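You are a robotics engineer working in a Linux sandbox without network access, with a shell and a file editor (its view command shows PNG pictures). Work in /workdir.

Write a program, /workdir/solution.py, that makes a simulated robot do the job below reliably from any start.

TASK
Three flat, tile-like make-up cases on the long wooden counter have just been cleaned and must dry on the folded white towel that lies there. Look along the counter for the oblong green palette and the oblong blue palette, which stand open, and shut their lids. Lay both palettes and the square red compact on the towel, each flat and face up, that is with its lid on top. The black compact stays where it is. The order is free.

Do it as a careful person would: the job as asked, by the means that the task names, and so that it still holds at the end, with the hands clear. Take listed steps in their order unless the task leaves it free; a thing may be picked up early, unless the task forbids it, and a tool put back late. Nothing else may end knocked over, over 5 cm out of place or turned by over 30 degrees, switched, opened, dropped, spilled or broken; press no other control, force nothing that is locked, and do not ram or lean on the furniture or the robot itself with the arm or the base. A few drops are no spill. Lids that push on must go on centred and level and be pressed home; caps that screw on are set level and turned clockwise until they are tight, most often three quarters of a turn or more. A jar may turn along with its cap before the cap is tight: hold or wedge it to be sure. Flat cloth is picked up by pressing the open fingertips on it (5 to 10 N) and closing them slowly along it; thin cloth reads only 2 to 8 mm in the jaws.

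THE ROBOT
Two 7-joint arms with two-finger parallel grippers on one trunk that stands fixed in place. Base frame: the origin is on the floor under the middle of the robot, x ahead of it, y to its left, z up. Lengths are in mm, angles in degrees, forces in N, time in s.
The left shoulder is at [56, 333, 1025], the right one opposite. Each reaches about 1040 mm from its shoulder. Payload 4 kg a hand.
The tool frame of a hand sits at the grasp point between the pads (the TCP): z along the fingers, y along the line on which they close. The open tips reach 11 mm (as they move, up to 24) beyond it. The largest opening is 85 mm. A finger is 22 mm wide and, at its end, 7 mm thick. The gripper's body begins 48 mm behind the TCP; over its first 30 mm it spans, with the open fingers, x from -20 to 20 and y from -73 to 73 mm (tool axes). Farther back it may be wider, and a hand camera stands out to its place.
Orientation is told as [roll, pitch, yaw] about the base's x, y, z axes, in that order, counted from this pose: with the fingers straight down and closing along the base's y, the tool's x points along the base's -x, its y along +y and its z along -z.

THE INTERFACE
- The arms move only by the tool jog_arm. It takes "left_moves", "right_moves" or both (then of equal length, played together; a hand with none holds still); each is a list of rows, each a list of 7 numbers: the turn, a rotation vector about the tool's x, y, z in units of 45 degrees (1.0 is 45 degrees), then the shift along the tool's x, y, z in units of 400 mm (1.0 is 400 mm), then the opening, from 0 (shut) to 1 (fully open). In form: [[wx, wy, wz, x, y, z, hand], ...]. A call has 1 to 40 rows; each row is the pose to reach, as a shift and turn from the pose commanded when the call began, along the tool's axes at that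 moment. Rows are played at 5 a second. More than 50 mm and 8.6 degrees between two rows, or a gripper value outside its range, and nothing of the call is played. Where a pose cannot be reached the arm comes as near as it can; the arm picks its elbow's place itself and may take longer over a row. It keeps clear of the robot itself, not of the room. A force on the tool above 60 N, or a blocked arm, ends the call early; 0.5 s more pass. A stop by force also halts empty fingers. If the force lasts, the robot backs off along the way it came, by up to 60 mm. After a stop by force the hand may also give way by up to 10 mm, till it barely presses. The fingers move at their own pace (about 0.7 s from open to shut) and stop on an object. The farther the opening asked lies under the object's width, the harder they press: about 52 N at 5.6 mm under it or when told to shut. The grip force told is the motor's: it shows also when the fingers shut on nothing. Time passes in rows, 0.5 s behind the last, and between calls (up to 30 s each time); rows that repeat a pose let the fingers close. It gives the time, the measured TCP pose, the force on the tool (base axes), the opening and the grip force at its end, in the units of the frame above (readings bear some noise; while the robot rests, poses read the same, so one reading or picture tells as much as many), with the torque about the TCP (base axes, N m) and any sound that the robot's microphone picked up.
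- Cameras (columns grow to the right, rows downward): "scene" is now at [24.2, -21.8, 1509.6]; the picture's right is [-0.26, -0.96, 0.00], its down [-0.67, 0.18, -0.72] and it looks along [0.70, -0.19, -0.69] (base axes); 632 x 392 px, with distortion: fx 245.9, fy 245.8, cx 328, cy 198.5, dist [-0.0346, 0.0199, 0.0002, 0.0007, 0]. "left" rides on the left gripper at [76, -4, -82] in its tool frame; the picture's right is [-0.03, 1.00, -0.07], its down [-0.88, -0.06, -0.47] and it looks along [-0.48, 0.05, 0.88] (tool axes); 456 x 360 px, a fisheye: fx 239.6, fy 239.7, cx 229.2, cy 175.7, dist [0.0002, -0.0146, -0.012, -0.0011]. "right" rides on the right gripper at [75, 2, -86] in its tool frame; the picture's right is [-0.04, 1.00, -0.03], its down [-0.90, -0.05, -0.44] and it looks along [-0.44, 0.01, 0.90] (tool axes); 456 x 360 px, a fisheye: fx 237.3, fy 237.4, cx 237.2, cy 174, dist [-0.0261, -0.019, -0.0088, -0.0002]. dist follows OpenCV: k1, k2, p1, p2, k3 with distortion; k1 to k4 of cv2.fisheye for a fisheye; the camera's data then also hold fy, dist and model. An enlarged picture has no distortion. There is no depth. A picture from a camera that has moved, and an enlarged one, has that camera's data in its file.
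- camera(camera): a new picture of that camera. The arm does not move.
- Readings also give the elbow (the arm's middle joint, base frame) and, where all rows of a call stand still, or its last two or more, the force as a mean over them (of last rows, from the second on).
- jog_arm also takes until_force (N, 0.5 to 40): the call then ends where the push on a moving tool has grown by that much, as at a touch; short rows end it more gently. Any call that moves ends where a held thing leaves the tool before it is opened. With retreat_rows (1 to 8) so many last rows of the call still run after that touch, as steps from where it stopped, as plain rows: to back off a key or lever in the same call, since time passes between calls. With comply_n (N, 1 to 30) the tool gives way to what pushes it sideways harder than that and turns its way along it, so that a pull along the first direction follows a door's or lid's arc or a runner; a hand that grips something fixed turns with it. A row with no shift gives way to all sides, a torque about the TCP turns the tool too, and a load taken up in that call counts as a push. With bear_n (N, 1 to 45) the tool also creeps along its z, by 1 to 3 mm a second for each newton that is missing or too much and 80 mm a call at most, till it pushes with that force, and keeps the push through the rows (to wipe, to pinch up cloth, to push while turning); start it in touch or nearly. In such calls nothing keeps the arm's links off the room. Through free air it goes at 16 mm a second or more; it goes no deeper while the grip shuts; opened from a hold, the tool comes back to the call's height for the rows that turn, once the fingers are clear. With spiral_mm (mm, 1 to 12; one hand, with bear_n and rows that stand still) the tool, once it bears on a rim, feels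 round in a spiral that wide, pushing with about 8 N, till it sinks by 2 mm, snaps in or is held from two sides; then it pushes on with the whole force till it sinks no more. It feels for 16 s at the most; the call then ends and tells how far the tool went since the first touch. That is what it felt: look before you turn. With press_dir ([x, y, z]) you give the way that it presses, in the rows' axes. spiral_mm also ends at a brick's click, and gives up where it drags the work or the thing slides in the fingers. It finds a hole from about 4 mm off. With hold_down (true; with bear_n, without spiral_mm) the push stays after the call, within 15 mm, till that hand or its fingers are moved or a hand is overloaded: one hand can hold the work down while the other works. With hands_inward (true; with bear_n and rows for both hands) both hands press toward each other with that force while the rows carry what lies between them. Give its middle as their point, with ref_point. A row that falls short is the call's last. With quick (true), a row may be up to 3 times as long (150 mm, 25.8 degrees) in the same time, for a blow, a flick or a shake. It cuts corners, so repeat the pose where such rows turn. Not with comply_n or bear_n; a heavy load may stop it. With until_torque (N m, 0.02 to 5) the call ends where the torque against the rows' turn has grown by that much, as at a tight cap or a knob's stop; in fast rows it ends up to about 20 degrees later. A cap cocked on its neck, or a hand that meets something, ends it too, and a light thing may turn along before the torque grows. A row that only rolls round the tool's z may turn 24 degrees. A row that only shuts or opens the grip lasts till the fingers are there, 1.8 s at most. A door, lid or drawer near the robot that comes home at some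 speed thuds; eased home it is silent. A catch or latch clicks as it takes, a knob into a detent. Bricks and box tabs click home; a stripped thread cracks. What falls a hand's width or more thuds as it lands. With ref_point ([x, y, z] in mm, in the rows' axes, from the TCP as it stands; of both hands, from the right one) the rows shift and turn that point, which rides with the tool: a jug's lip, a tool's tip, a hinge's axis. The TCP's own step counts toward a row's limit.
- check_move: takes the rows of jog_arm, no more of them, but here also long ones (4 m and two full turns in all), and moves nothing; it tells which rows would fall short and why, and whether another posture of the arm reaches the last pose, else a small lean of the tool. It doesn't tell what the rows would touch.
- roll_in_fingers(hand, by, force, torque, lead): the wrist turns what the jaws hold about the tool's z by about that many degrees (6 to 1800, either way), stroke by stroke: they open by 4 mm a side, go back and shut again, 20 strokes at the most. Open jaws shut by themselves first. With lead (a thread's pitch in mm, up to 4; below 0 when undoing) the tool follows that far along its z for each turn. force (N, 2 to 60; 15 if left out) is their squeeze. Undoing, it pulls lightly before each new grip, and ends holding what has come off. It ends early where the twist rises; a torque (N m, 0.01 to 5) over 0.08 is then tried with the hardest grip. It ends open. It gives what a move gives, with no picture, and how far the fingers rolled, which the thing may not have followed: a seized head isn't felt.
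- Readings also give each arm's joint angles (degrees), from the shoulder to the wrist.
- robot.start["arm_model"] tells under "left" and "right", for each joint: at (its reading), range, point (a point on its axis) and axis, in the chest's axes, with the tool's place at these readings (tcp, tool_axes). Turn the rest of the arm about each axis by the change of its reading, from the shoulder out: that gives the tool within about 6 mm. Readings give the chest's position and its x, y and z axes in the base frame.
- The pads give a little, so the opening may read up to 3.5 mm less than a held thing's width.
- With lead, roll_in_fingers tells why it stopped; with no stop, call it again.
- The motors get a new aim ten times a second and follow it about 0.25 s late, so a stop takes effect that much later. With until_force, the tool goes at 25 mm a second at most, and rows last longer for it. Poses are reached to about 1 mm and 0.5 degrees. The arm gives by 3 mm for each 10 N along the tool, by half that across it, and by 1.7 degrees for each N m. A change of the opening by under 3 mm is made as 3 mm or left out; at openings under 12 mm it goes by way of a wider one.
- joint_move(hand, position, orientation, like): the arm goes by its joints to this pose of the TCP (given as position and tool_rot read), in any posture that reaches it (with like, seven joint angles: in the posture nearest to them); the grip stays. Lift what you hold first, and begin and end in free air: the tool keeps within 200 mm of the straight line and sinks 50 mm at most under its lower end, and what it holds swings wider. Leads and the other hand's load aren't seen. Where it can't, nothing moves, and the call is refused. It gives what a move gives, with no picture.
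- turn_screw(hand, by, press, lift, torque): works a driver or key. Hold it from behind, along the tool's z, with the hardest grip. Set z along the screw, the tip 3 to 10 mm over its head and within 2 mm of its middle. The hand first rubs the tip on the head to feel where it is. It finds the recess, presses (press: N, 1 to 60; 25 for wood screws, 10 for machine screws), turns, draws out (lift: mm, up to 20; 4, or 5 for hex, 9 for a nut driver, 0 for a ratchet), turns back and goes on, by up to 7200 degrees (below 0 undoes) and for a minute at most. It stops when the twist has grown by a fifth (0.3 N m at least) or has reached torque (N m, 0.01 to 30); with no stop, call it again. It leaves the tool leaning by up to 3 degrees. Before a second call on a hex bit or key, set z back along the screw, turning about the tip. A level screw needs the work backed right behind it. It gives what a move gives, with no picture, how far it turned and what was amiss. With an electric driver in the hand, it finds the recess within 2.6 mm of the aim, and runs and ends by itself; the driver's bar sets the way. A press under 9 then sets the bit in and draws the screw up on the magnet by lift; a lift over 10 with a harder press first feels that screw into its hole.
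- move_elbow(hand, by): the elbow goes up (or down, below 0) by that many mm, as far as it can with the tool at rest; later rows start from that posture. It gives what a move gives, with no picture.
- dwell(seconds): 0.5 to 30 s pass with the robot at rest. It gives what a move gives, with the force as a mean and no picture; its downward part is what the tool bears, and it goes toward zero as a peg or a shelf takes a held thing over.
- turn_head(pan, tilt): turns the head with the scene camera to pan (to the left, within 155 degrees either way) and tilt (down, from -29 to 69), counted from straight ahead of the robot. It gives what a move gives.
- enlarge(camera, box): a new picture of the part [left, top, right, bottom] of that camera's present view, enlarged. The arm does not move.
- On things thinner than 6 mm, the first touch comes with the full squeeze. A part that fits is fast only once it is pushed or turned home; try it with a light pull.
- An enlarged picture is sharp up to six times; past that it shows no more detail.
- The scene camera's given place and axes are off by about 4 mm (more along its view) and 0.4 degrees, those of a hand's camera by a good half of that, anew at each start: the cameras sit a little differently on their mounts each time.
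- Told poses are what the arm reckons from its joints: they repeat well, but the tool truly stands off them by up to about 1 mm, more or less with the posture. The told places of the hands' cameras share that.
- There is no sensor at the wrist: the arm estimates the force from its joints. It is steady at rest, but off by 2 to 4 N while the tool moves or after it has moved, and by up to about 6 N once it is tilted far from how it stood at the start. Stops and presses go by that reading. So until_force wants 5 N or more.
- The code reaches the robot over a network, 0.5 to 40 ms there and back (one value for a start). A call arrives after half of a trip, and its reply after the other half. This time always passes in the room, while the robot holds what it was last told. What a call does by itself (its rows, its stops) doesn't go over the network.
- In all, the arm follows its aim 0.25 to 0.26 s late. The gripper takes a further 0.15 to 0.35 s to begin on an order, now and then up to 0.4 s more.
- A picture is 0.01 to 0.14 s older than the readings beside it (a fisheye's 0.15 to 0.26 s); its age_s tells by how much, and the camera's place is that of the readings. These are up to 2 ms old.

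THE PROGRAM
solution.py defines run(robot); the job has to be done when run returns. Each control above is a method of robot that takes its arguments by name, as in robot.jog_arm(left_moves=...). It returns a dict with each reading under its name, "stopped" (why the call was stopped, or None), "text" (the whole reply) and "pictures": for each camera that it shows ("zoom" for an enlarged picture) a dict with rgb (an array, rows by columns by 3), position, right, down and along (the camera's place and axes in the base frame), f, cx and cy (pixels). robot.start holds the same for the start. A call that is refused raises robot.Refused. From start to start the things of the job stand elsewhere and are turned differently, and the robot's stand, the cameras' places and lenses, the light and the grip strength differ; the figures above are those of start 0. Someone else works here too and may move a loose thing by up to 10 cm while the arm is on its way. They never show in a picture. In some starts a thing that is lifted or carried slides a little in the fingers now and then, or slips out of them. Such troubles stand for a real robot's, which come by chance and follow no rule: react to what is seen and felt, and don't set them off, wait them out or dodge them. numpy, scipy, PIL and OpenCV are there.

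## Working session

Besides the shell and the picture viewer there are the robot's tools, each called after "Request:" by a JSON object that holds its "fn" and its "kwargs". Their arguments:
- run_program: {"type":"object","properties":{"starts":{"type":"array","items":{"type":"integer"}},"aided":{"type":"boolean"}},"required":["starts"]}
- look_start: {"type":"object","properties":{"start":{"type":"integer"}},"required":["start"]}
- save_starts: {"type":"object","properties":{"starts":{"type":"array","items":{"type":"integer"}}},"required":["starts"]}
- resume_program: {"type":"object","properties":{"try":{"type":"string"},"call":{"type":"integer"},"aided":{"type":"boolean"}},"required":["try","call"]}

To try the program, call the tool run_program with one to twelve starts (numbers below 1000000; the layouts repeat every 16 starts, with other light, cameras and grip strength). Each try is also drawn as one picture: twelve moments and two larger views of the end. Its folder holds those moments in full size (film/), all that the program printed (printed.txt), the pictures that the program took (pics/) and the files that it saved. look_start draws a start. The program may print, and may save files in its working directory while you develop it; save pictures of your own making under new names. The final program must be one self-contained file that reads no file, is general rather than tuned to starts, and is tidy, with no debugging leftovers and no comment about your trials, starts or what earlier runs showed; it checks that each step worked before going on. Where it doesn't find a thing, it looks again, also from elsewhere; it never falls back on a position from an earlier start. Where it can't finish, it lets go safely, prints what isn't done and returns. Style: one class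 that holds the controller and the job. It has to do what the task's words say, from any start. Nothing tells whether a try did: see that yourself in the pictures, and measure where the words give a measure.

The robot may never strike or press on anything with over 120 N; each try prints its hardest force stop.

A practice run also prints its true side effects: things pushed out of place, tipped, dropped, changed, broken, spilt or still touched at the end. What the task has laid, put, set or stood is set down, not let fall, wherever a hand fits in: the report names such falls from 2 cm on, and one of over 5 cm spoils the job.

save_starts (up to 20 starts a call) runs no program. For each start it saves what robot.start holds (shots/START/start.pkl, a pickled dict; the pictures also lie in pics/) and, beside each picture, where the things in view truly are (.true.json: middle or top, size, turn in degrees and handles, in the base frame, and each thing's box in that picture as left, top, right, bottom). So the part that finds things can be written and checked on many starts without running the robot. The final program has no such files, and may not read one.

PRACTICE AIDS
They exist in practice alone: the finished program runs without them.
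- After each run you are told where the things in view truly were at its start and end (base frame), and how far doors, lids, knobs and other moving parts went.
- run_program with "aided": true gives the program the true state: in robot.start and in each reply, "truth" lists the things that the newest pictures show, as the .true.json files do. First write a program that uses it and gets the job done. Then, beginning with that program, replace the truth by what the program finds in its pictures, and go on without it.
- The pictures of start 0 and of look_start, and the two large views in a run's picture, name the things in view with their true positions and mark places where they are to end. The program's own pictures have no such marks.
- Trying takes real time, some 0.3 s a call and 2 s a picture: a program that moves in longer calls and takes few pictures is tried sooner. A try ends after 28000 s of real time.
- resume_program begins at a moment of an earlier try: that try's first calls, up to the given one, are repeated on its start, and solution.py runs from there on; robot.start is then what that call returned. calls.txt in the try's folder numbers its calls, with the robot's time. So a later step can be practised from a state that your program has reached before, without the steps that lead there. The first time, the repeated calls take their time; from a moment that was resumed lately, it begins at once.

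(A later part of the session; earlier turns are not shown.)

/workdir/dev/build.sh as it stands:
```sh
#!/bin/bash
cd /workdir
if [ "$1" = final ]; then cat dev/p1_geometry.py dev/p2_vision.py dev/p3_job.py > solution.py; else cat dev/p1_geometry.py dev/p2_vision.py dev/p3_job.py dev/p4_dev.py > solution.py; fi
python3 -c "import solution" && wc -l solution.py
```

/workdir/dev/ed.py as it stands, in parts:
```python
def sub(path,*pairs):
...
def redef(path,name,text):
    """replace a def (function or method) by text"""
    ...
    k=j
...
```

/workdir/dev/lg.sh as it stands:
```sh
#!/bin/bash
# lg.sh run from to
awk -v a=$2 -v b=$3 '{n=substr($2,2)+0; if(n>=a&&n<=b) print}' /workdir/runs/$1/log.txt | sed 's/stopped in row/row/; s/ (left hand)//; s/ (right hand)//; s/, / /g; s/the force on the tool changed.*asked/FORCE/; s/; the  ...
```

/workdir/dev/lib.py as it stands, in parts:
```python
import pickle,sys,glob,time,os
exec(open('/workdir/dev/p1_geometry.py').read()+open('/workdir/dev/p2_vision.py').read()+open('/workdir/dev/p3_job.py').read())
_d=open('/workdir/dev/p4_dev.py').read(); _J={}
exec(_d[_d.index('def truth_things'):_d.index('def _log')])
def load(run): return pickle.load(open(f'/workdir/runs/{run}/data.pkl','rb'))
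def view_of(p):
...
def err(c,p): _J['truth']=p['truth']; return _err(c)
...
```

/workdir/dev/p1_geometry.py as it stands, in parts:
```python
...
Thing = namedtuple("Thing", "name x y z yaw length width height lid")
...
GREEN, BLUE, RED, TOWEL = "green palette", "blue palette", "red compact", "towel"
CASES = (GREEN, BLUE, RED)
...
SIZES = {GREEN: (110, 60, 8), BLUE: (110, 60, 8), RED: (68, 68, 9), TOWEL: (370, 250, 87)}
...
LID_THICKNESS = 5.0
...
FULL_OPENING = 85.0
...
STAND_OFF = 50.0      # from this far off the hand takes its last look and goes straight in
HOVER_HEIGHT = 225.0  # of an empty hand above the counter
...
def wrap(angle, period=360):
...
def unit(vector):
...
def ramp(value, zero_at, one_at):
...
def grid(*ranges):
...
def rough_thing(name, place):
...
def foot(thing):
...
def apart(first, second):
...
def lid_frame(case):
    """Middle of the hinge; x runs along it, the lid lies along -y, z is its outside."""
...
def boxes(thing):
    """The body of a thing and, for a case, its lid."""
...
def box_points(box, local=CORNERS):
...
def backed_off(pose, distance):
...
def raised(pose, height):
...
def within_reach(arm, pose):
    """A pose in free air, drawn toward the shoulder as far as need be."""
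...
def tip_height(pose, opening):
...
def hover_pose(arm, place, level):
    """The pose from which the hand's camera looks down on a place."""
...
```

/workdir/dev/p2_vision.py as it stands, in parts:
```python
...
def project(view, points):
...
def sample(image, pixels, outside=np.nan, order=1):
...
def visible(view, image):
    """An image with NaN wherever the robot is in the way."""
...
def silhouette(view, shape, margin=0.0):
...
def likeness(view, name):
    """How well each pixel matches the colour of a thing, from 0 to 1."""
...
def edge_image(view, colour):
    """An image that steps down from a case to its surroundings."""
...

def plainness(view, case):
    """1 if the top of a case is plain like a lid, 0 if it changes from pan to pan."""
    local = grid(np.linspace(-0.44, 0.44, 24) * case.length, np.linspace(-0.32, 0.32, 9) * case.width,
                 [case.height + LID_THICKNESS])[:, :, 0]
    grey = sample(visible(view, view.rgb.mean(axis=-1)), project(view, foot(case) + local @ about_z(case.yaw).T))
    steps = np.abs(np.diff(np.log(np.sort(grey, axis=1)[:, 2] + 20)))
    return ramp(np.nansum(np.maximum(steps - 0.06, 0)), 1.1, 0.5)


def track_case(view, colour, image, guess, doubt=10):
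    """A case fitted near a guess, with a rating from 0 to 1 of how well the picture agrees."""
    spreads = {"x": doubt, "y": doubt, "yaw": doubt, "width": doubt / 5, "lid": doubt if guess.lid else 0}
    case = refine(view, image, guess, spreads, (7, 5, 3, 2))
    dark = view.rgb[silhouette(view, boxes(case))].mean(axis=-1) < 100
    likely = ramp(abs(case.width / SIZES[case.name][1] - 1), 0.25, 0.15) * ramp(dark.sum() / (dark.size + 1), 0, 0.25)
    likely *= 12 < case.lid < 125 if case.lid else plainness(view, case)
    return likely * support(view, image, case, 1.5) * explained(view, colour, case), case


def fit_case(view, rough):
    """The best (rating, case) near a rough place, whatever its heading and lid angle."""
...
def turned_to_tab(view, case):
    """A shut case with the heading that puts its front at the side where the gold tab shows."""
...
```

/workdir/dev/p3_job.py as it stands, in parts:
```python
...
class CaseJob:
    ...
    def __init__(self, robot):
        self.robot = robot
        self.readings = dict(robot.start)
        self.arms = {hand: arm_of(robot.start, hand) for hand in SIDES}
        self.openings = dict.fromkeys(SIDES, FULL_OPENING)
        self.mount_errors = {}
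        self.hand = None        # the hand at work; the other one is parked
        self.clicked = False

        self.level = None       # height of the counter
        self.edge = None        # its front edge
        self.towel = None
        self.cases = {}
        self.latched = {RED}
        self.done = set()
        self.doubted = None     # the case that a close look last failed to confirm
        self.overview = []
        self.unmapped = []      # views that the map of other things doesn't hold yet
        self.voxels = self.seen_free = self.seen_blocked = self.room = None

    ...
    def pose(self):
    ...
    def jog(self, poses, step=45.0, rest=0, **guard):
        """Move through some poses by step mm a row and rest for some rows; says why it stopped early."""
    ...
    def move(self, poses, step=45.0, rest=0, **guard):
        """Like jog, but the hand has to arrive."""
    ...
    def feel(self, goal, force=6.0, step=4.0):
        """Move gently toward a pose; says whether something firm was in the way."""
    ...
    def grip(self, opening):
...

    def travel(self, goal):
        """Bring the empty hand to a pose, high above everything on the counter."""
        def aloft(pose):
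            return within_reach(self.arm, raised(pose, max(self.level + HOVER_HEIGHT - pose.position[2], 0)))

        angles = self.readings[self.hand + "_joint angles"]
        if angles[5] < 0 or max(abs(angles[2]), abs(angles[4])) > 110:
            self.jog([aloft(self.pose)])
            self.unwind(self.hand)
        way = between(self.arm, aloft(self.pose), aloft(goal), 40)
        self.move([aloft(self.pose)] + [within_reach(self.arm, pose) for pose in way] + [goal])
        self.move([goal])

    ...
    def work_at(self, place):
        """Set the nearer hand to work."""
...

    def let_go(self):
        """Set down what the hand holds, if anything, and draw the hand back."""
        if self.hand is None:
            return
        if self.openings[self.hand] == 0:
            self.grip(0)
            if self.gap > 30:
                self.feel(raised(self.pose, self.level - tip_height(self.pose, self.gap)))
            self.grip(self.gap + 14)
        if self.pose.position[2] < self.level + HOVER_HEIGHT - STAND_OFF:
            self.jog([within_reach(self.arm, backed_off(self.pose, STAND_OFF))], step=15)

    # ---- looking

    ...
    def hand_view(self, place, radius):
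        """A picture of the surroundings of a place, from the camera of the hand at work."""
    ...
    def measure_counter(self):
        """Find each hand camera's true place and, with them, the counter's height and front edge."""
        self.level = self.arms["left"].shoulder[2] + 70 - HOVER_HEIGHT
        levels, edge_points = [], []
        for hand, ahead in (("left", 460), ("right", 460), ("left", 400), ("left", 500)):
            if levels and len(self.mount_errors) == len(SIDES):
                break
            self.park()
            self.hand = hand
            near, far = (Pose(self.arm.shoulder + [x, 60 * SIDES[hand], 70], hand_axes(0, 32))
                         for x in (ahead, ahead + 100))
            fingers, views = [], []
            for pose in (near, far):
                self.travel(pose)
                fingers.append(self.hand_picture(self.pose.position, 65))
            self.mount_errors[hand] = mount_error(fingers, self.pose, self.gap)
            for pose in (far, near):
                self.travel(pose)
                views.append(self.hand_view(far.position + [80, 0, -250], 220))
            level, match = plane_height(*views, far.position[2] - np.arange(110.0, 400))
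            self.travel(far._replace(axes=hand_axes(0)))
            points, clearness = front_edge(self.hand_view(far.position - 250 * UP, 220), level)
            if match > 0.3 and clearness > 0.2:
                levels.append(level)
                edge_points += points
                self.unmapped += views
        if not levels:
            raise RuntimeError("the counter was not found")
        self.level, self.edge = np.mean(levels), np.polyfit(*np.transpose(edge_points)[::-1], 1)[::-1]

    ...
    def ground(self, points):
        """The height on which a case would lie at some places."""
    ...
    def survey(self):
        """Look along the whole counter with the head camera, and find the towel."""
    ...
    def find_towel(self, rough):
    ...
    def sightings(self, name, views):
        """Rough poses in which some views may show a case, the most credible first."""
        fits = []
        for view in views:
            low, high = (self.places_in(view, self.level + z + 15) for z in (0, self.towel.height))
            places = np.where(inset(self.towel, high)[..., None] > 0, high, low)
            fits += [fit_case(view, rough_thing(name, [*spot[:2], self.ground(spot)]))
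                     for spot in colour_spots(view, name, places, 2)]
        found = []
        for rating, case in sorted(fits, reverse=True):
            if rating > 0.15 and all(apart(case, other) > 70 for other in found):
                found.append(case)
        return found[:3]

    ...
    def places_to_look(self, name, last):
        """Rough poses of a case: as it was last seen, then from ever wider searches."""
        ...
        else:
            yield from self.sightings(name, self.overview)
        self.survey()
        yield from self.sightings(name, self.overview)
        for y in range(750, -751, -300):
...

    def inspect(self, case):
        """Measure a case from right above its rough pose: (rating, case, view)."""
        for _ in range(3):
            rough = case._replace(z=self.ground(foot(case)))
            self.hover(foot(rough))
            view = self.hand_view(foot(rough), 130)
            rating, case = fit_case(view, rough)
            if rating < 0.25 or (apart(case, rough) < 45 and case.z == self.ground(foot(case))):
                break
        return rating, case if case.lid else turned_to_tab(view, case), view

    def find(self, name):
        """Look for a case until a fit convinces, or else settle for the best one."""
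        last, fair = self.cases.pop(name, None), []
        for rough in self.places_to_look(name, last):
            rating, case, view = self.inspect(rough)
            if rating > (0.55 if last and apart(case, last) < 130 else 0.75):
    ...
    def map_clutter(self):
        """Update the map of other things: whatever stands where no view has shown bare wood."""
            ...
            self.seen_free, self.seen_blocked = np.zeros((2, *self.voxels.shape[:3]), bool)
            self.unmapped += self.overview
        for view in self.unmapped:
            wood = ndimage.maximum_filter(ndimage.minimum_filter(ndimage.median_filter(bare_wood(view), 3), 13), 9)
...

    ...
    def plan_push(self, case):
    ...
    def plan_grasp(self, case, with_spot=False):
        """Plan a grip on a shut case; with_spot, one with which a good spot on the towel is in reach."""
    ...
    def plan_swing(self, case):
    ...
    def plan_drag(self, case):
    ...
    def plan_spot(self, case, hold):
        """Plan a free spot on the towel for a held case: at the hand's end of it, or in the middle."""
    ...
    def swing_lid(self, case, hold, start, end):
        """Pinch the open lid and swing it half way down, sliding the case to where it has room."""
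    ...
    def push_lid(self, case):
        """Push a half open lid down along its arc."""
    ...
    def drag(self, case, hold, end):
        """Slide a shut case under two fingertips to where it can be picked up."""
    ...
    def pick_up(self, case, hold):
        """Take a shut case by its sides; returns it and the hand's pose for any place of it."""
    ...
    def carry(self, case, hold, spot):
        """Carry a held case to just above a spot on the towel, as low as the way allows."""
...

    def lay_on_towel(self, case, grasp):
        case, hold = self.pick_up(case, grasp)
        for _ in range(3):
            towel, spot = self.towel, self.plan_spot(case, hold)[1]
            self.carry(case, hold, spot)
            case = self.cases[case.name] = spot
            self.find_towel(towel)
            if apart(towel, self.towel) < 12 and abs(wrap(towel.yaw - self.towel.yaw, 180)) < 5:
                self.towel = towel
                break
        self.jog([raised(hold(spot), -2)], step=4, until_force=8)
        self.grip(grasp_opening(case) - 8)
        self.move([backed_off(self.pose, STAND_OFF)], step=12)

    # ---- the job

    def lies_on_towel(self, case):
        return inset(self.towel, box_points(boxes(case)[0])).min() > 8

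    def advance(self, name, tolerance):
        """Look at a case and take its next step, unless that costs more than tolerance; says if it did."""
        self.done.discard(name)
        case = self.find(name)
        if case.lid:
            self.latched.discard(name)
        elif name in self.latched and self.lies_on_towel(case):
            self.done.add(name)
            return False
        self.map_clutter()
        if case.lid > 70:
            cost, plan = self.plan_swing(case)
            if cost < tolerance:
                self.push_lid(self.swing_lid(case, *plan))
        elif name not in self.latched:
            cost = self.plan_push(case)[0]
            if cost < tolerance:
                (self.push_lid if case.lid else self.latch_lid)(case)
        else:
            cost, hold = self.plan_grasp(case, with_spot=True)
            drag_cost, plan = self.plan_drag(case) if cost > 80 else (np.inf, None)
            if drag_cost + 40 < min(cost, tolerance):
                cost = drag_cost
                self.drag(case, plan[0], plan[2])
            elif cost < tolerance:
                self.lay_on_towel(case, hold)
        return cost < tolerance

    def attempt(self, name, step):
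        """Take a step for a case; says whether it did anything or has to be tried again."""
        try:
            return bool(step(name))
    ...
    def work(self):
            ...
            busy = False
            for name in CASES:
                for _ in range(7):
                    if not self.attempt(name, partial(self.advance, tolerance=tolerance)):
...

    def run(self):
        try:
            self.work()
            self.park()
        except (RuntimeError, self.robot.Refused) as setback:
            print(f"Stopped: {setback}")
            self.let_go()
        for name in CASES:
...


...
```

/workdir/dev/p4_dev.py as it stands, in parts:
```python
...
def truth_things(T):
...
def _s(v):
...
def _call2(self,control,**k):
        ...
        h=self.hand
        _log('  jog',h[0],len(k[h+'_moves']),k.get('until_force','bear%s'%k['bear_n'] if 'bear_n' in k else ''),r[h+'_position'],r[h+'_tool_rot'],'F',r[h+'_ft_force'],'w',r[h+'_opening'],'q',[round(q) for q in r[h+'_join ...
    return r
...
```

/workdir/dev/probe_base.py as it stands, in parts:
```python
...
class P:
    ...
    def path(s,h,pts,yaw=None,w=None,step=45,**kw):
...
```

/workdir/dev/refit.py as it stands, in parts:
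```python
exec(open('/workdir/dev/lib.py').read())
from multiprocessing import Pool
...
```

View /workdir/v/a.png

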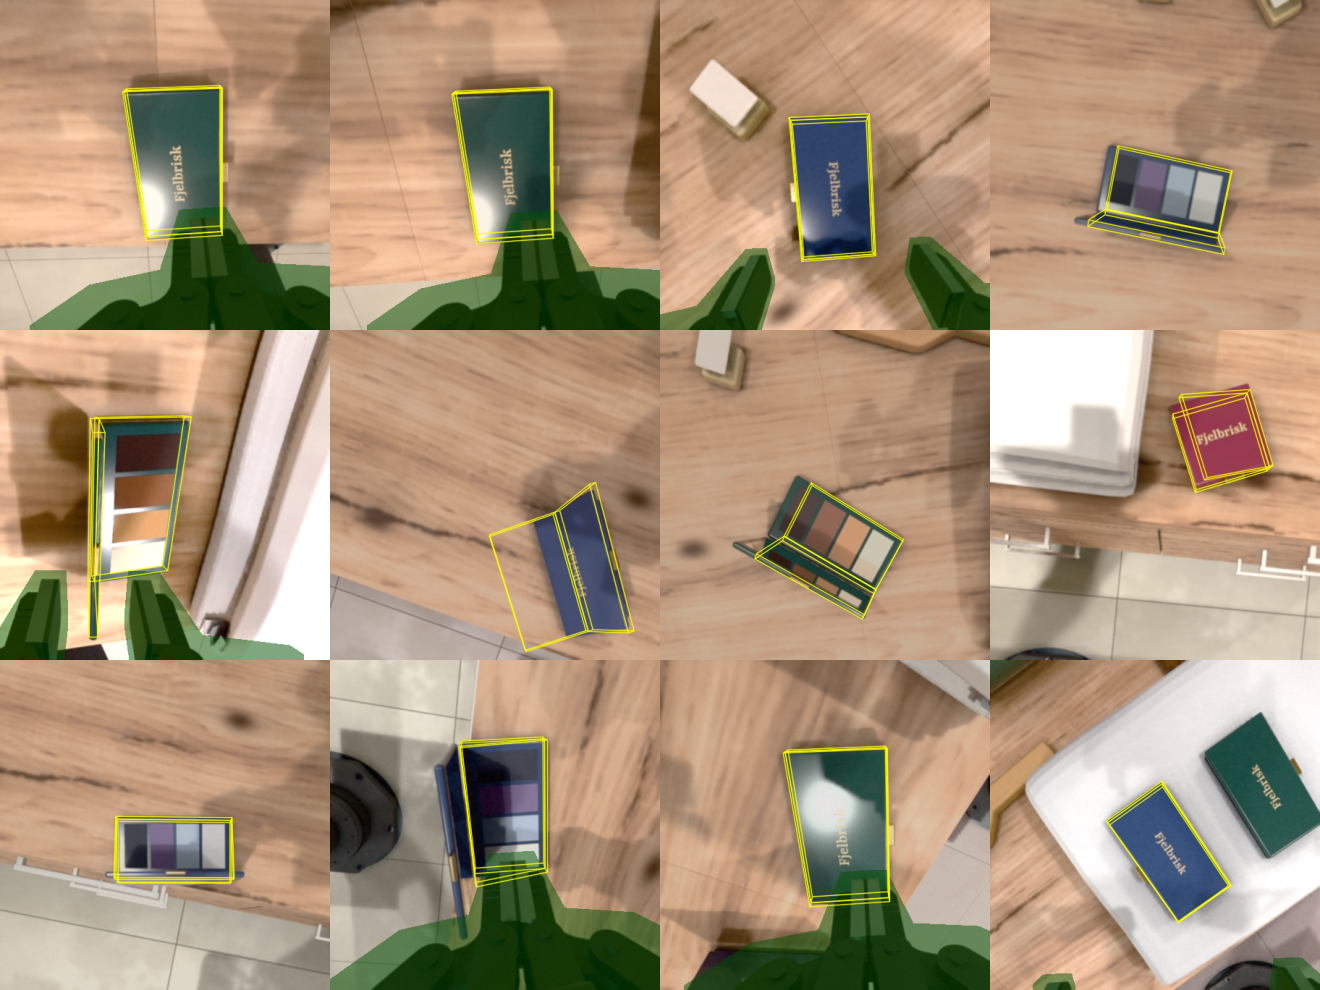

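```bash
cd /workdir && grep -n "!!" runs/011_start{0,1,9,11,12}/log.txt | cut -c1-150; dev/lg.sh 011_start0 72 122 175 | grep -v "jog l 1 \[" | sed 's/ q \[[^]]*\]//'
```

```text
runs/011_start0/log.txt:91: 133.2 #86 p22 !! confirm it is not where it was
runs/011_start0/log.txt:92: 133.2 #86 p22 !! latch_lid it is not where it was
runs/011_start0/log.txt:110: 151.1 #98 p24 !! touch_lid the fingers did not come to rest on the lid
runs/011_start0/log.txt:111: 151.1 #98 p24 !! latch_lid the fingers did not come to rest on the lid
runs/011_start0/log.txt:127: 167.5 #110 p27 !! confirm it is not where it was
runs/011_start0/log.txt:128: 167.5 #110 p27 !! latch_lid it is not where it was
runs/011_start0/log.txt:251: 307.4 #194 p40 !! confirm it is not where it was
runs/011_start0/log.txt:252: 307.4 #194 p40 !! pick_up it is not where it was
runs/011_start0/log.txt:253: 307.4 #194 p40 !! lay_on_towel it is not where it was
runs/011_start9/log.txt:91: 140.6 #86 p22 !! confirm it is not where it was
runs/011_start9/log.txt:92: 140.6 #86 p22 !! latch_lid it is not where it was
runs/011_start11/log.txt:137: 202.1 #119 p27 !! touch_lid the fingers did not come to rest on the lid
runs/011_start11/log.txt:138: 202.1 #119 p27 !! push_lid the fingers did not come to rest on the lid
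runs/011_start12/log.txt:110: 173.3 #110 p29 !! carry the hand did not arrive (stopped in row 10 (left hand): the held thing left the tool; the comman
runs/011_start12/log.txt:111: 173.3 #110 p29 !! lay_on_towel the hand did not arrive (stopped in row 10 (left hand): the held thing left the tool; the
 111.9 #73 p20 track_case 0.99 gre err(1.0 -1.2 -1.2 y-0.7 W-1.4 l0.4/47)
 111.9 #73 p20 confirm gre(585 237 841 y4 W55.3 l48) -> gre err(1.0 -1.2 -1.2 y-0.7 W-0.7 l0.4/47) 
 113.3 #74 p20 jog l 4 [580.1 262.4 917.2] [-0.3 -0.3 -175.9] F [0.4 1.2 1.3] w 0.0 
 116.0 #75 p20 jog l 11 20 [584.0 227.5 887.3] [0.3 0.1 -175.4] F [-0.9 0.1 0.4] w 0.0 
 117.5 #76 p20 jog l 8 7 [584.6 226.9 881.0] [0.3 0.0 -175.4] F [-1.5 0.4 1.9] w 0.0 STOP row 5: FORCE; the c 
 118.9 #77 p20 jog l 12 7 [584.5 226.8 881.1] [0.0 0.3 -175.7] F [-1.5 -0.6 2.2] w 0.0 STOP row 4: FORCE; the c 
 118.9 #77 p20 feel [583.8 225.7 863.4] -> True 
 118.9 #77 p20 touch_lid gre(583 236 841 y4 W55.3 l0) -> 3.72 
 121.2 #78 p20 jog l 9 bear15 [584.5 226.7 880.5] [0.1 0.4 -175.7] F [-5.0 0.5 14.5] w 0.0 
 123.5 #79 p20 jog l 9 bear28 [584.7 226.8 880.3] [0.1 0.5 -175.7] F [-9.0 1.6 27.6] w 0.0 
 124.8 #80 p20 jog l 4 [584.9 226.4 914.7] [0.1 0.4 -175.7] F [-0.8 0.7 0.8] w 0.0 
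 124.8 #80 p20 push_lid gre(585 237 841 y4 W55.3 l48) -> None 
 127.3 #81 p20 jog l 10 [476.3 255.9 1065.2] [-0.1 19.8 169.6] F [-0.7 -0.8 1.4] w 85.1 
 128.1 #83 p21 fit_case 1.00 gre err(-1.2 -1.5 -1.2 y-0.3 W0.6 l-3.9/4)
 128.1 #83 p21 find green palette -> gre err(-1.2 -1.5 -1.2 y-0.3 W0.6 l-3.9/4) 
 128.1 #83 p21 plan_push -> [0.00 push_pose[0 0]] (0.0s)
 128.1 #83 p21 plan_push -> [0.00 push_pose[0 0]] (0.0s)
 132.4 #84 p21 jog l 9 [581.8 222.2 948.0] [0.0 0.0 -175.7] F [0.1 -0.1 0.5] w 0.0 
 133.2 #86 p22 track_case 0.00 gre err(-1.2 -1.3 -1.2 y-0.7 W0.5 l-3.9/4)
 133.2 #86 p22 !! confirm it is not where it was
 133.2 #86 p22 !! latch_lid it is not where it was
 134.5 #87 p22 jog l 4 [583.0 223.6 946.7] [0.0 0.0 -175.2] F [-0.5 1.6 1.4] w 0.0 
 136.2 #88 p22 jog l 4 [583.0 223.6 946.7] [0.0 0.0 -175.2] F [-0.5 1.6 1.3] w 14.1 
 137.5 #89 p22 jog l 4 [583.0 224.5 997.0] [0.0 0.0 -175.2] F [-0.1 -0.6 -1.3] w 14.1 
 139.6 #90 p22 jog l 8 [475.0 254.6 1065.8] [0.2 20.0 169.9] F [0.6 -0.2 -1.4] w 85.1 
 140.3 #92 p23 fit_case 1.00 gre err(-1.4 -1.4 -1.2 y-0.2 W0.6 l-3.9/4)
 140.3 #92 p23 find green palette -> gre err(-1.4 -1.4 -1.2 y-0.2 W0.6 l-3.9/4) 
 140.3 #92 p23 plan_push -> [0.00 push_pose[0 0]] (0.0s)
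 140.3 #92 p23 plan_push -> [0.00 push_pose[0 0]] (0.0s)
 144.9 #93 p23 jog l 9 [583.7 223.0 947.9] [-0.2 0.2 -175.6] F [-1.1 0.9 1.2] w 0.0 
 145.6 #95 p24 track_case 0.00 gre err(-1.6 -0.6 -1.2 y-0.6 W0.8 l-3.9/4)
 145.6 #95 p24 confirm gre(582 235 841 y5 W56.6 l0) -> gre err(-1.4 -1.4 -1.2 y-0.2 W0.6 l-3.9/4) 
 147.4 #96 p24 jog l 6 [579.8 254.4 891.2] [0.3 -0.3 -175.1] F [-0.7 0.1 -0.3] w 0.0 
 150.2 #97 p24 jog l 10 7 [580.1 255.1 866.4] [-0.1 0.2 -175.2] F [-1.2 0.7 0.9] w 0.0 STOP row 10: FORCE; the 
 151.1 #98 p24 jog l 2 7 [580.3 255.3 866.3] [0.3 -0.2 -175.2] F [-2.1 -0.3 5.3] w 0.0 
 151.1 #98 p24 feel [579.9 255.3 863.6] -> False 
 151.1 #98 p24 !! touch_lid the fingers did not come to rest on the lid
 151.1 #98 p24 !! latch_lid the fingers did not come to rest on the lid
 152.4 #99 p24 jog l 4 [580.3 255.3 866.3] [0.3 -0.1 -175.2] F [-2.0 -0.3 4.9] w 0.0 
 154.5 #100 p24 jog l 4 [580.5 255.5 866.8] [0.2 -0.3 -175.2] F [0.0 0.6 2.4] w 14.1 
 155.8 #101 p24 jog l 4 [579.3 255.3 913.9] [0.3 -0.3 -175.2] F [-0.7 0.9 -0.1] w 14.1 
 158.4 #102 p24 jog l 10 [475.0 254.5 1064.7] [-0.3 20.1 169.1] F [-0.5 0.9 -0.4] w 85.1 
 159.2 #104 p25 fit_case 1.00 gre err(-0.9 -2.5 -1.2 y0.6 W0.4 l-3.9/4)
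 161.6 #105 p25 jog l 4 [507.9 200.5 1065.5] [0.2 19.8 164.0] F [-1.2 -0.5 -1.0] w 85.1 
 162.3 #107 p26 fit_case 1.00 gre err(-0.9 -0.9 -1.2 y0.1 W0.6 l-3.9/4)
 162.3 #107 p26 find green palette -> gre err(-0.9 -0.9 -1.2 y0.1 W0.6 l-3.9/4) 
 162.3 #107 p26 plan_push -> [0.00 push_pose[0 0]] (0.0s)
 162.3 #107 p26 plan_push -> [0.00 push_pose[0 0]] (0.0s)
 166.8 #108 p26 jog l 9 [612.9 162.0 948.1] [0.1 0.2 -177.9] F [-0.8 0.7 1.3] w 0.0 
 167.5 #110 p27 track_case 0.00 gre err(-1.4 -0.7 -1.2 y0.0 W0.8 l-3.9/4)
 167.5 #110 p27 !! confirm it is not where it was
 167.5 #110 p27 !! latch_lid it is not where it was
 168.9 #111 p27 jog l 4 [610.9 160.7 947.1] [0.1 0.2 -177.9] F [0.0 1.2 0.0] w 0.0 
 170.6 #112 p27 jog l 4 [610.9 160.6 947.1] [0.1 0.2 -177.9] F [0.0 1.2 0.0] w 14.1 
 171.9 #113 p27 jog l 4 [610.5 160.8 997.2] [0.1 0.2 -177.9] F [-0.4 1.5 0.8] w 14.1 
 174.0 #114 p27 jog l 8 [507.2 202.1 1065.4] [-0.4 20.0 163.7] F [-0.1 0.2 -1.2] w 85.1 
 174.7 #116 p28 fit_case 1.00 gre err(-0.9 -0.6 -1.2 y0.2 W0.6 l-3.9/4)
 174.7 #116 p28 find green palette -> gre err(-0.9 -0.6 -1.2 y0.2 W0.6 l-3.9/4) 
 174.7 #116 p28 plan_push -> [0.00 push_pose[0 0]] (0.0s)
 174.7 #116 p28 plan_push -> [0.00 push_pose[0 0]] (0.0s)
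 179.2 #117 p28 jog l 9 [611.3 161.5 947.3] [0.1 -0.1 -177.8] F [-0.2 0.7 0.7] w 0.0 
 179.9 #119 p29 track_case 0.00 gre err(-0.9 -0.7 -1.2 y-0.1 W0.8 l-3.9/4)
 179.9 #119 p29 confirm gre(611 172 841 y2 W56.6 l0) -> gre err(-0.9 -0.6 -1.2 y0.2 W0.6 l-3.9/4) 
 181.8 #120 p29 jog l 6 [610.7 193.6 891.8] [-0.3 -0.1 -177.8] F [-1.8 2.1 -0.2] w 0.0 
 183.9 #121 p29 jog l 10 7 [611.1 192.9 879.4] [0.0 0.1 -177.8] F [-0.5 2.2 0.7] w 0.0 STOP row 8: FORCE; the c 
 185.4 #122 p29 jog l 11 7 [611.0 193.0 879.4] [0.2 0.3 -177.9] F [0.2 1.6 0.3] w 0.0 STOP row 5: FORCE; the c 
 185.4 #122 p29 feel [610.3 193.2 863.6] -> True 
 185.4 #122 p29 touch_lid gre(611 172 841 y2 W56.6 l0) -> 1.84 
```

```bash
cd /workdir && dev/lg.sh 011_start11 112 140 175 | grep -v "jog l 1 \[" | sed 's/ q \[[^]]*\]//'; dev/lg.sh 011_start12 108 116 175 | sed 's/ q \[[^]]*\]//'; python3 - <<'E'
import json,glob
seen=set()
for f in sorted(glob.glob('/workdir/shots/*/pics/*scene.true.json'))+sorted(glob.glob('/workdir/shots/*/*scene.true.json')):
    T=json.load(open(f))
    T=T['things'] if isinstance(T,dict) and 'things' in T else T
    for o in T:
        if 'compact' in o['name']:
            k=(o['name'],tuple(sorted(o.keys())))
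            if k not in seen: seen.add(k); print(f,o)
E
```

```text
 190.1 #112 p26 jog l 4 [610.8 508.1 895.7] [-43.7 13.2 -147.1] F [1.9 1.6 1.2] w 18.8 
 191.5 #113 p26 jog l 4 [622.4 474.7 930.5] [-43.7 13.2 -147.1] F [2.2 0.4 1.3] w 18.8 
 191.5 #113 p26 swing_lid blu(587 523 836 y105 W60.5 l104) -> blu(607 523 836 y45 W60.5 l48) 
 191.5 #113 p26 plan_push -> [0.00 push_pose[0 0]] (0.0s)
 194.8 #114 p26 jog l 14 [587.0 543.3 959.2] [0.1 -0.1 -134.7] F [1.5 0.8 1.2] w 0.0 
 195.5 #116 p27 track_case 0.93 blu err(0.0 -0.5 -0.6 y0.3 W-0.2 l0.3/47)
 195.5 #116 p27 confirm blu(607 523 836 y45 W60.5 l48) -> blu err(0.0 -0.5 -0.6 y0.3 W0.5 l0.3/47) 
 196.9 #117 p27 jog l 4 [587.1 542.4 917.5] [0.0 -0.1 -134.7] F [1.0 0.8 -0.4] w 0.0 
 199.8 #118 p27 jog l 11 20 [613.6 514.3 883.8] [-0.3 0.3 -134.7] F [4.0 0.6 -0.5] w 0.0 
 202.1 #119 p27 jog l 9 7 [615.4 513.8 860.8] [0.1 -0.1 -134.7] F [3.5 1.1 0.9] w 0.0 
 202.1 #119 p27 feel [615.1 513.5 859.5] -> False 
 202.1 #119 p27 !! touch_lid the fingers did not come to rest on the lid
 202.1 #119 p27 !! push_lid the fingers did not come to rest on the lid
 203.4 #120 p27 jog l 4 [615.2 514.0 860.8] [0.1 -0.1 -134.7] F [3.4 1.4 0.8] w 0.0 
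 205.3 #121 p27 jog l 4 [615.7 513.5 861.1] [0.1 0.0 -134.7] F [3.1 0.5 2.0] w 14.0 
 206.7 #122 p27 jog l 4 [614.8 514.1 910.4] [0.4 0.0 -134.7] F [2.3 0.6 -0.6] w 14.0 
 209.4 #123 p27 jog l 11 [503.6 487.3 1060.7] [-0.1 19.9 -160.9] F [3.5 0.6 0.9] w 85.2 
 210.1 #125 p28 fit_case 0.55 blu err(-23.2 33.3 -0.6 y179.9 W1.4 l55.6/47)
 212.7 #126 p28 jog l 4 [469.4 436.1 1061.5] [0.1 20.2 -166.0] F [2.4 -0.1 0.0] w 85.2 
 213.4 #128 p29 fit_case 1.00 blu err(1.0 -0.6 -0.6 y-0.1 W0.4 l0.3/47)
 213.4 #128 p29 find blue palette -> blu err(1.0 -0.6 -0.6 y-0.1 W0.4 l0.3/47) 
 213.4 #128 p29 plan_push -> [0.00 push_pose[0 0]] (0.0s)
 213.4 #128 p29 plan_push -> [0.00 push_pose[0 0]] (0.0s)
 218.3 #129 p29 jog l 10 [582.2 450.1 957.6] [0.0 -0.1 -142.3] F [3.3 2.5 0.7] w 0.0 
 219.1 #131 p30 track_case 0.95 blu err(0.5 -0.2 -0.6 y-0.2 W-0.2 l0.5/47)
 219.1 #131 p30 confirm blu(599 428 836 y38 W60.4 l47) -> blu err(0.5 -0.2 -0.6 y-0.2 W0.4 l0.5/47) 
 220.4 #132 p30 jog l 4 [581.2 449.9 918.2] [-0.4 0.1 -142.3] F [1.9 1.5 1.3] w 0.0 
 223.3 #133 p30 jog l 11 20 [605.3 420.5 884.4] [0.2 0.0 -142.3] F [2.7 -0.5 -0.5] w 0.0 
 225.0 #134 p30 jog l 9 7 [606.4 420.3 877.0] [0.3 0.0 -142.3] F [2.1 0.3 1.4] w 0.0 STOP row 6: FORCE; the c 
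 226.5 #135 p30 jog l 12 7 [606.0 420.2 877.0] [0.1 0.2 -142.2] F [2.4 0.9 1.9] w 0.0 STOP row 5: FORCE; the c 
 226.5 #135 p30 feel [606.3 418.8 859.4] -> True 
 226.5 #135 p30 touch_lid blu(598 429 836 y38 W60.4 l0) -> 3.59 
 228.8 #136 p30 jog l 9 bear15 [606.5 420.2 876.1] [0.3 0.5 -142.2] F [-1.7 0.9 15.9] w 0.0 
 231.2 #137 p30 jog l 9 bear28 [606.8 420.2 875.6] [0.4 0.6 -142.2] F [-5.4 0.6 28.2] w 0.0 
 232.5 #138 p30 jog l 4 [605.4 420.2 907.7] [0.1 0.2 -142.3] F [2.4 0.4 -1.1] w 0.0 
 232.5 #138 p30 push_lid blu(599 428 836 y38 W60.4 l47) -> None 
 235.2 #139 p30 jog l 11 [492.8 410.2 1061.8] [-0.2 19.8 -169.8] F [2.6 0.3 0.5] w 85.2 
 169.0 #108 p29 jog l 1 [610.4 341.4 855.7] [0.0 21.9 -142.8] F [-0.5 -0.2 -1.1] w 85.2 
 170.9 #109 p29 jog l 4 [610.8 341.4 856.2] [0.2 22.2 -142.7] F [-2.2 -0.1 -0.4] w 64.0 
 170.9 #109 p29 pick_up gre(635 359 835 y37 W63.8 l0) -> [gre(635 359 835 y37 W63.8 l0) fn] 
 170.9 #109 p29 plan_spot -> [0.00 gre(642 16 917 y361 W63.8 l0)] (0.0s)
 173.3 #110 p29 jog l 24 [611.4 277.7 975.0] [-0.3 21.3 -149.9] F [-0.4 -1.0 -2.7] w 46.0 STOP row 10: the held thing left the tool
 173.3 #110 p29 !! carry the hand did not arrive (row 10: the held thing left the tool)
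 173.3 #110 p29 !! lay_on_towel the hand did not arrive (row 10: the held thing left the tool)
 174.6 #111 p29 jog l 4 [611.5 277.6 974.6] [-0.2 21.3 -149.9] F [0.5 -1.5 -0.7] w 0.0 
 176.3 #112 p29 jog l 4 [611.5 277.6 974.6] [-0.2 21.4 -149.9] F [0.5 -1.5 -0.8] w 14.0 
 177.6 #113 p29 jog l 4 [595.8 268.5 1021.8] [-0.2 21.4 -149.9] F [-1.4 -0.1 -1.3] w 14.0 
 179.9 #114 p29 jog l 9 [504.0 288.6 1058.7] [-0.1 20.0 173.9] F [-1.3 -0.3 -1.6] w 85.2 
 180.7 #115 p29 jog l 1 [504.1 288.5 1058.6] [-0.1 19.9 174.0] F [-1.2 -0.4 -1.5] w 85.2 
 180.7 #116 p30 fit_case 1.00 gre err(-0.1 0.2 -0.5 y0.2 W-0.1 l0.0/-0)
/workdir/shots/0/pics/000_scene.true.json {'name': 'powder compact', 'centre': [621.0, -479.0, 847.0], 'size': [67.0, 67.0, 9.0], 'yaw': 97.0, 'tilt': 0, 'foot_top_z': [842.0, 851.0], 'box': [390, 195, 413, 207]}
/workdir/shots/15/pics/000_scene.true.json {'name': 'red powder compact lid', 'centre': [672.0, -385.0, 862.0], 'handles': [[683.0, -420.0, 862.0]], 'moves': 'turns', 'axis': [-0.96, -0.28, 0.0], 'pivot': [662.0, -351.0, 859.0], 'now': -0.0, 'shut_open': [0.0, 115.0], 'box': [456, 253, 488, 275]}
```

```bash
cd /workdir && cat > dev/t2.py <<'E'
exec(open('/workdir/dev/lib.py').read())
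np.set_printoptions(suppress=True,precision=2,linewidth=200)
def top(view,case,us,vs):
    hinge,lid=lid_frame(case)
    local=grid(us*case.length,(vs-.5)*case.width,[LID_THICKNESS])[:,:,0]
    return np.log(sample(visible(view,view.rgb.mean(axis=-1)),project(view,hinge+local@lid.T))+20)
def m_old(view,case):
    g=top(view,case,np.linspace(-.44,.44,24),np.linspace(-.32,.32,9))
    return np.nansum(np.maximum(np.abs(np.diff(np.sort(g,axis=1)[:,2]))-.06,0))
def m_new(view,case):
    g=top(view,case,np.linspace(-.42,.42,36),np.linspace(-.3,.3,9))
    b=np.sort(np.nan_to_num(np.diff(g,2,axis=0)),axis=1)
    return (np.maximum(b[:,2]-.02,0)+np.maximum(-b[:,-3]-.02,0)).sum()
def m_new2(view,case):
    g=top(view,case,np.linspace(-.42,.42,24),np.linspace(-.3,.3,9))
    b=np.sort(np.nan_to_num(np.diff(g,2,axis=0)),axis=1)
    return (np.maximum(b[:,2]-.02,0)+np.maximum(-b[:,-3]-.02,0)).sum()
R={}
for run in sorted(os.path.basename(r) for a in ('009','010','011') for r in glob.glob('/workdir/runs/'+a+'*')):
    d=load(run)
    for i,p in enumerate(d['pics']):
        v=None
        for n,t in truth_things(p['truth']).items():
            if n==TOWEL: continue
            v=v or view_of(p)
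            px=project(v,box_points(boxes(t)[0])); H,W=v.hidden.shape
            if (px<0).any() or (px>[W,H]).any(): continue
            if p['cam']=='scene' and i>14: continue
            if p['cam']!='scene' and not any(f[3][0]==n for f in p['fits']): continue
            col=likeness(v,n); im=edge_image(v,col)
            hinge,lid=lid_frame(t); facing=unit(v.origin-hinge)@lid[:,2]
            if t.lid<6: kind='shut'; t=t._replace(lid=0)
            elif t.lid<60 and facing>.5: kind='half'
            elif t.lid>70 and abs(facing)<.25: kind='open'; t=t._replace(lid=0)
            else: continue
            c=track_case(v,col,im,t,5)[1]
            R.setdefault((p['cam']=='scene',kind),[]).append((m_old(v,c),m_new(v,c),m_new2(v,c)))
for k,v in sorted(R.items()):
    print(k,len(v)); print(np.percentile(v,[0,10,50,90,97,100],axis=0).T)
E
python3 dev/t2.py
```

```text
(False, 'half') 15
[[0.   0.   0.07 0.21 0.24 0.25]
 [0.   0.   0.   0.01 0.01 0.01]
 [0.   0.   0.   0.01 0.03 0.04]]
(False, 'open') 84
[[1.31 1.78 3.32 4.62 5.53 6.03]
 [1.4  2.3  3.11 5.52 6.04 6.5 ]
 [1.16 1.33 1.89 3.86 6.5  7.88]]
(False, 'shut') 253
[[0.   0.   0.01 0.36 1.03 2.2 ]
 [0.   0.   0.   0.06 0.15 0.33]
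 [0.   0.   0.   0.11 0.31 0.78]]
(True, 'open') 17
[[1.78 2.08 2.78 3.37 3.6  3.78]
 [2.21 2.38 3.86 5.4  5.57 5.63]
 [2.24 2.63 3.57 5.71 5.94 6.09]]
(True, 'shut') 26
[[0.   0.   0.   0.01 0.06 0.07]
 [0.   0.   0.   0.   0.   0.  ]
 [0.   0.   0.   0.   0.   0.  ]]
```

```bash
cd /workdir && cp -r dev/p?_*.py dev/old/ && python3 - <<'E'
exec(open('/workdir/dev/ed.py').read())
redef('p2_vision.py','plainness','''
def lid_face(view, image, case, along, across):
    """Samples of an image on the outside of a lid, at shares of its length and width from its middle."""
    hinge, lid = lid_frame(case)
    local = grid(along * case.length, (across - 0.5) * case.width, [LID_THICKNESS])[:, :, 0]
    return sample(visible(view, image), project(view, hinge + local @ lid.T))


def plainness(view, case):
    """0 if the straight edges of pans show where the outside of the lid should be, else 1."""
    hinge, lid = lid_frame(case)
    if unit(view.origin - hinge) @ lid[:, 2] < 0.45:
        return 1.0
    grey = lid_face(view, np.log(view.rgb.mean(axis=-1) + 20), case,
                    np.linspace(-0.42, 0.42, 36), np.linspace(-0.3, 0.3, 9))
    bends = np.sort(np.nan_to_num(np.diff(grey, 2, axis=0)), axis=1)
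    return ramp(np.maximum([bends[:, 2] - 0.02, -bends[:, -3] - 0.02], 0).sum(), 1.3, 0.6)
''')
sub('p2_vision.py','''    dark = view.rgb[silhouette(view, boxes(case))].mean(axis=-1) < 100
    likely = ramp(abs(case.width / SIZES[case.name][1] - 1), 0.25, 0.15) * ramp(dark.sum() / (dark.size + 1), 0, 0.25)
    likely *= 12 < case.lid < 125 if case.lid else plainness(view, case)
''','''    dark = view.rgb[silhouette(view, boxes(case))].mean(axis=-1) < 100
    likely = (ramp(abs(case.width / SIZES[case.name][1] - 1), 0.25, 0.15)
              * ramp(dark.sum() / (dark.size + 1), 0, 0.25)
              * (case.lid == 0 or 12 < case.lid < 125) * plainness(view, case))
''')
redef('p3_job.py','hover','''
    def hover(self, place, aside=(0, 0)):
        self.work_at(place)
        self.openings[self.hand] = FULL_OPENING
        self.travel(hover_pose(self.arm, place + [*aside, 0], self.level))
''')
redef('p3_job.py','inspect','''
    def inspect(self, case):
        """Measure a case from above its rough pose, and from aside if in doubt: (rating, case, view)."""
        looks = []
        for aside in ((0, 0), (-60, -100), (-60, 100), (-100, 0)):
            rough = case._replace(z=self.ground(foot(case)))
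            self.hover(foot(rough), aside)
            view = self.hand_view(foot(rough), 130)
            rating, seen = fit_case(view, rough)
            misaimed = apart(seen, rough) > 45 or seen.z != self.ground(foot(seen))
            looks.append((rating * (0.7 if misaimed else 1), seen, view))
            rating, case, view = max(looks, key=lambda look: look[0])
            if not 0.15 * len(looks) < rating < 0.97 - 0.04 * len(looks):
                break
        return rating, case if case.lid else turned_to_tab(view, case), view
''')
sub('p3_job.py','''                found.append(case)
''','''                found.append(rough_thing(name, foot(case))._replace(yaw=case.yaw, lid=case.lid))
''')
E
cat dev/refit.py; python3 - <<'E'
exec(open('/workdir/dev/lib.py').read())
for run,i in (('011_start1',16),('011_start11',28),('011_start12',17),('011_start8',15),('011_start8',26)):
    p=load(run)['pics'][i]; v=view_of(p); g=Thing(*p['fits'][0][1]); t=truth_things(p['truth'])[g.name]
    col=likeness(v,g.name); im=edge_image(v,col)
    print(run,i,_s(g))
    for lab,(r,c) in (('same',fit_case(v,g)),('nominal',fit_case(v,rough_thing(g.name,foot(g))._replace(yaw=g.yaw,lid=g.lid))),('truth',track_case(v,col,im,t._replace(lid=max(t.lid,0))))):
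        print('   ',lab,'%.2f'%r,err(c,p))
E
```

```text
exec(open('/workdir/dev/lib.py').read())
from multiprocessing import Pool
def one(run):
    d=load(run); out=[]; seen=[]
    for i,p in enumerate(d['pics']):
        for kind,g,r0,c0 in p['fits']:
            g=Thing(*g)
            if kind!='fit_case': continue
            t=truth_things(p['truth']).get(g.name); key=(g.name,round(g.x/15),round(g.y/15),t and round(t.lid/10))
            if key in seen: continue
            seen.append(key); v=view_of(p); r,c=fit_case(v,g._replace(yaw=0,lid=0,x=g.x+10))
            if t is None or apart(t,g)>70: cat='false'
            else:
                m=360 if t.lid>10 else (90 if c.name==RED else 180)
                cat='bad' if apart(c,t)>7 or abs(wrap(c.yaw-t.yaw,m))>3 or abs(c.lid-t.lid)>6 else 'good'
            show=cat=='bad' or (cat=='good' and r<.78) or (cat=='false' and r>.5)
            out.append((cat,r,'%s %d %s %.2f %s'%(run,i,cat,r,err(c,p)),cv2.resize(draw(v,[c]),(330,330),interpolation=cv2.INTER_AREA) if show else None))
    return out
cv2.setNumThreads(1)
runs=sorted(os.path.basename(r) for a in sys.argv[1:] for r in glob.glob('/workdir/runs/'+a+'*'))
O=sum(Pool(2).map(one,runs,1),[])
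for cat in('good','bad','false'):
    v=[o[1] for o in O if o[0]==cat]; print(cat,len(v),np.round(np.percentile(v,[0,10,50,100]),2) if v else '')
S=[o for o in O if o[3] is not None]
for k,o in enumerate(S[:12]): print(k,o[2])
if S: sheet([o[3] for o in S[:12]],4)
011_start1 16 blu(592 467 831 y268 W52.0 l30)
    same 0.78 blu err(2.4 -5.4 -2.3 y-0.6 W-4.3 l5.6/100)
    nominal 0.91 blu err(-0.1 -1.2 -2.3 y-0.7 W0.3 l-0.2/100)
    truth 0.89 blu err(-0.1 -1.3 0.0 y-0.5 W-0.6 l0.4/100)
011_start11 28 blu(606 522 836 y45 W60.5 l0)
    same 0.55 blu err(-23.2 33.3 -0.6 y179.9 W1.4 l55.6/47)
    nominal 0.55 blu err(-28.4 39.4 -0.6 y179.7 W0.8 l65.9/47)
    truth 1.00 blu err(1.8 0.3 0.0 y-0.2 W0.5 l-5.3/47)
011_start12 17 gre(636 351 835 y56 W54.8 l113)
    same 0.68 gre err(0.0 -8.1 0.7 y-0.1 W-8.8 l12.8/106)
    nominal 0.92 gre err(0.7 0.3 0.7 y0.2 W-1.4 l0.7/106)
    truth 0.92 gre err(0.7 0.2 0.0 y0.1 W-1.4 l0.8/106)
011_start8 15 red(530 -310 834 y112 W61.3 l0)
    same 0.78 red err(-1.8 -0.9 0.5 y-0.7 W-3.8 l21.8/-0)
    nominal 0.95 red err(2.0 0.1 0.5 y-0.8 W-1.3 l0.0/-0)
    truth 0.93 red err(2.1 -0.0 0.0 y-0.7 W-1.2 l0.0/-0)
011_start8 26 blu(558 455 834 y102 W55.5 l89)
    same 0.81 blu err(-0.0 1.1 0.8 y0.6 W-0.6 l-0.5/89)
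    nominal 0.82 blu err(-0.1 1.1 0.8 y0.5 W-0.5 l-0.7/89)
    truth 0.82 blu err(0.3 1.2 0.0 y0.5 W-0.5 l-0.4/89)
```

```bash
cd /workdir && python3 - <<'E'
exec(open('/workdir/dev/ed.py').read())
redef('p3_job.py','inspect','''
    def inspect(self, case):
        """Measure a case from above its rough pose, and from aside if in doubt: (rating, case, view)."""
        looks = []
        for aside, hopeless, convincing in (((0, 0), 0.15, 0.93), ((-60, -100), 0.3, 0.88),
                                            ((-60, 100), 0.45, 0.8), ((-100, 0), 0, 0)):
            rough = case._replace(z=self.ground(foot(case)))
            self.hover(foot(rough), aside)
            view = self.hand_view(foot(rough), 130)
            rating, seen = fit_case(view, rough)
            misaimed = apart(seen, rough) > 45 or seen.z != self.ground(foot(seen))
            looks.append((rating * (0.7 if misaimed else 1), seen, view))
            rating, case, view = max(looks, key=lambda look: look[0])
            if not hopeless < rating < convincing:
                break
        return rating, case if case.lid else turned_to_tab(view, case), view
''')
redef('p3_job.py','let_go','''
    def let_go(self):
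        """Set down what the hand holds, if anything, and draw the hand back."""
        if self.hand is None:
            return
        if self.openings[self.hand] == 0 and self.gap > 1:
            self.grip(0)
            if self.gap > 30:
                self.feel(raised(self.pose, self.level - tip_height(self.pose, self.gap)))
            self.release()
        if self.pose.position[2] < self.level + HOVER_HEIGHT - STAND_OFF:
            self.jog([within_reach(self.arm, backed_off(self.pose, STAND_OFF))], step=15)
''')
sub('p3_job.py','''    def travel(self, goal):
''','''    def release(self):
        self.grip(self.gap + 14)
        if self.readings[self.hand + "_finger_force"] > 8:
            self.grip(FULL_OPENING)

    def travel(self, goal):
''',
'''        self.done = set()
''','''        self.unsettled = set()  # cases that were lifted, but not set down
        self.done = set()
''',
'''            yield from self.sightings(name, self.overview)
        self.survey()
''','''            yield from self.sightings(name, self.overview + self.first_views)
        self.survey()
''',
'''        self.overview = []
''','''        self.overview = []      # views of the whole counter from the head
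        self.first_views = []   # views of parts of it from the hands
''',
'''                self.unmapped += views
''','''                self.first_views += views
''',
'''            self.unmapped += self.overview
''','''            self.unmapped += self.overview + self.first_views
''')
redef('p3_job.py','lay_on_towel','''
    def lay_on_towel(self, case, grasp):
        case, hold = self.pick_up(case, grasp)
        self.unsettled.add(case.name)
        for _ in range(3):
            towel, spot = self.towel, self.plan_spot(case, hold)[1]
            self.carry(case, hold, spot)
            case = self.cases[case.name] = spot
            self.find_towel(towel)
            if apart(towel, self.towel) < 12 and abs(wrap(towel.yaw - self.towel.yaw, 180)) < 5:
                self.towel = towel
                break
        self.jog([raised(hold(spot), -2)], step=4, until_force=8)
        if self.gap < case.width - 10:
            raise RuntimeError("it slipped out of the fingers")
        if self.pose.position[2] < hold(spot).position[2] + 10:
            self.unsettled.discard(case.name)
        self.release()
        self.move([backed_off(self.pose, STAND_OFF)], step=12)
''')
redef('p3_job.py','advance','''
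    def advance(self, name, tolerance):
        """Look at a case and take its next step, unless that costs more than tolerance; says if it did."""
        self.done.discard(name)
        case = self.find(name)
        if case.lid:
            self.latched.discard(name)
        elif case.z > self.level:
            self.latched.add(name)      # a catch can't be tried on the soft towel
            if self.lies_on_towel(case) and name not in self.unsettled:
                self.done.add(name)
                return False
        self.map_clutter()
        if case.lid > 70:
            cost, plan = self.plan_swing(case)
            if cost < tolerance:
                self.push_lid(self.swing_lid(case, *plan))
        elif name not in self.latched:
            cost = self.plan_push(case)[0]
            if cost < tolerance:
                (self.push_lid if case.lid else self.latch_lid)(case)
        else:
            cost, hold = self.plan_grasp(case, with_spot=True)
            drag_cost, plan = self.plan_drag(case) if cost > 80 and case.z == self.level else (np.inf, None)
            if drag_cost + 40 < min(cost, tolerance):
                cost = drag_cost
                self.drag(case, plan[0], plan[2])
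            elif cost < tolerance:
                self.lay_on_towel(case, hold)
        return cost < tolerance
''')
s=open('/workdir/dev/p3_job.py').read()
a=s.index('    def run(self):'); b=s.index('        for name in CASES:\n            if name not in self.done')
s=s[:a]+'''    def run(self):
        for step in (self.work, self.let_go, self.park):
            try:
                step()
            except (RuntimeError, self.robot.Refused) as setback:
                print(f"Stopped: {setback}")
'''+s[b:]
open('/workdir/dev/p3_job.py','w').write(s)
sub('p4_dev.py',"""'w',r[h+'_opening'],""","""'w',r[h+'_opening'],'g%.0f'%r[h+'_finger_force'],""")
E
dev/build.sh; python3 dev/refit.py 010 011
```

```text
1454 solution.py
good 160 [0.77 0.92 1.   1.  ]
bad 2 [0.   0.07 0.35 0.7 ]
false 21 [0.   0.14 0.38 0.95]
0 010_start1 10 good 0.78 blu err(0.4 -5.1 -5.5 y-0.8 W-3.9 l5.4/100)
1 010_start4 11 false 0.62 gre err(238.3 544.5 -0.9 y-161.1 W9.9 l-30.0/114)
2 010_start4 12 false 0.62 gre err(234.6 546.3 -0.9 y-161.3 W10.6 l-28.3/114)
3 010_start5 47 bad 0.00 gre err(-99.3 0.8 9.9 y41.5 W-2.3 l96.9/-0)
4 010_start7 14 false 0.62 gre err(-13.1 -4.6 1.6 y-3.0 W-1.4 l12.8/48)
5 011_start1 16 good 0.77 blu err(2.3 -5.2 -2.3 y-0.6 W-4.1 l5.4/100)
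6 011_start11 28 false 0.54 blu err(-24.5 34.4 -0.6 y179.7 W1.4 l57.6/47)
7 011_start12 17 bad 0.70 gre err(0.2 -6.5 0.7 y-0.1 W-7.4 l10.1/106)
8 011_start8 15 false 0.95 red err(2.1 0.1 0.5 y-0.7 W-1.6 l0.0/-0)
```

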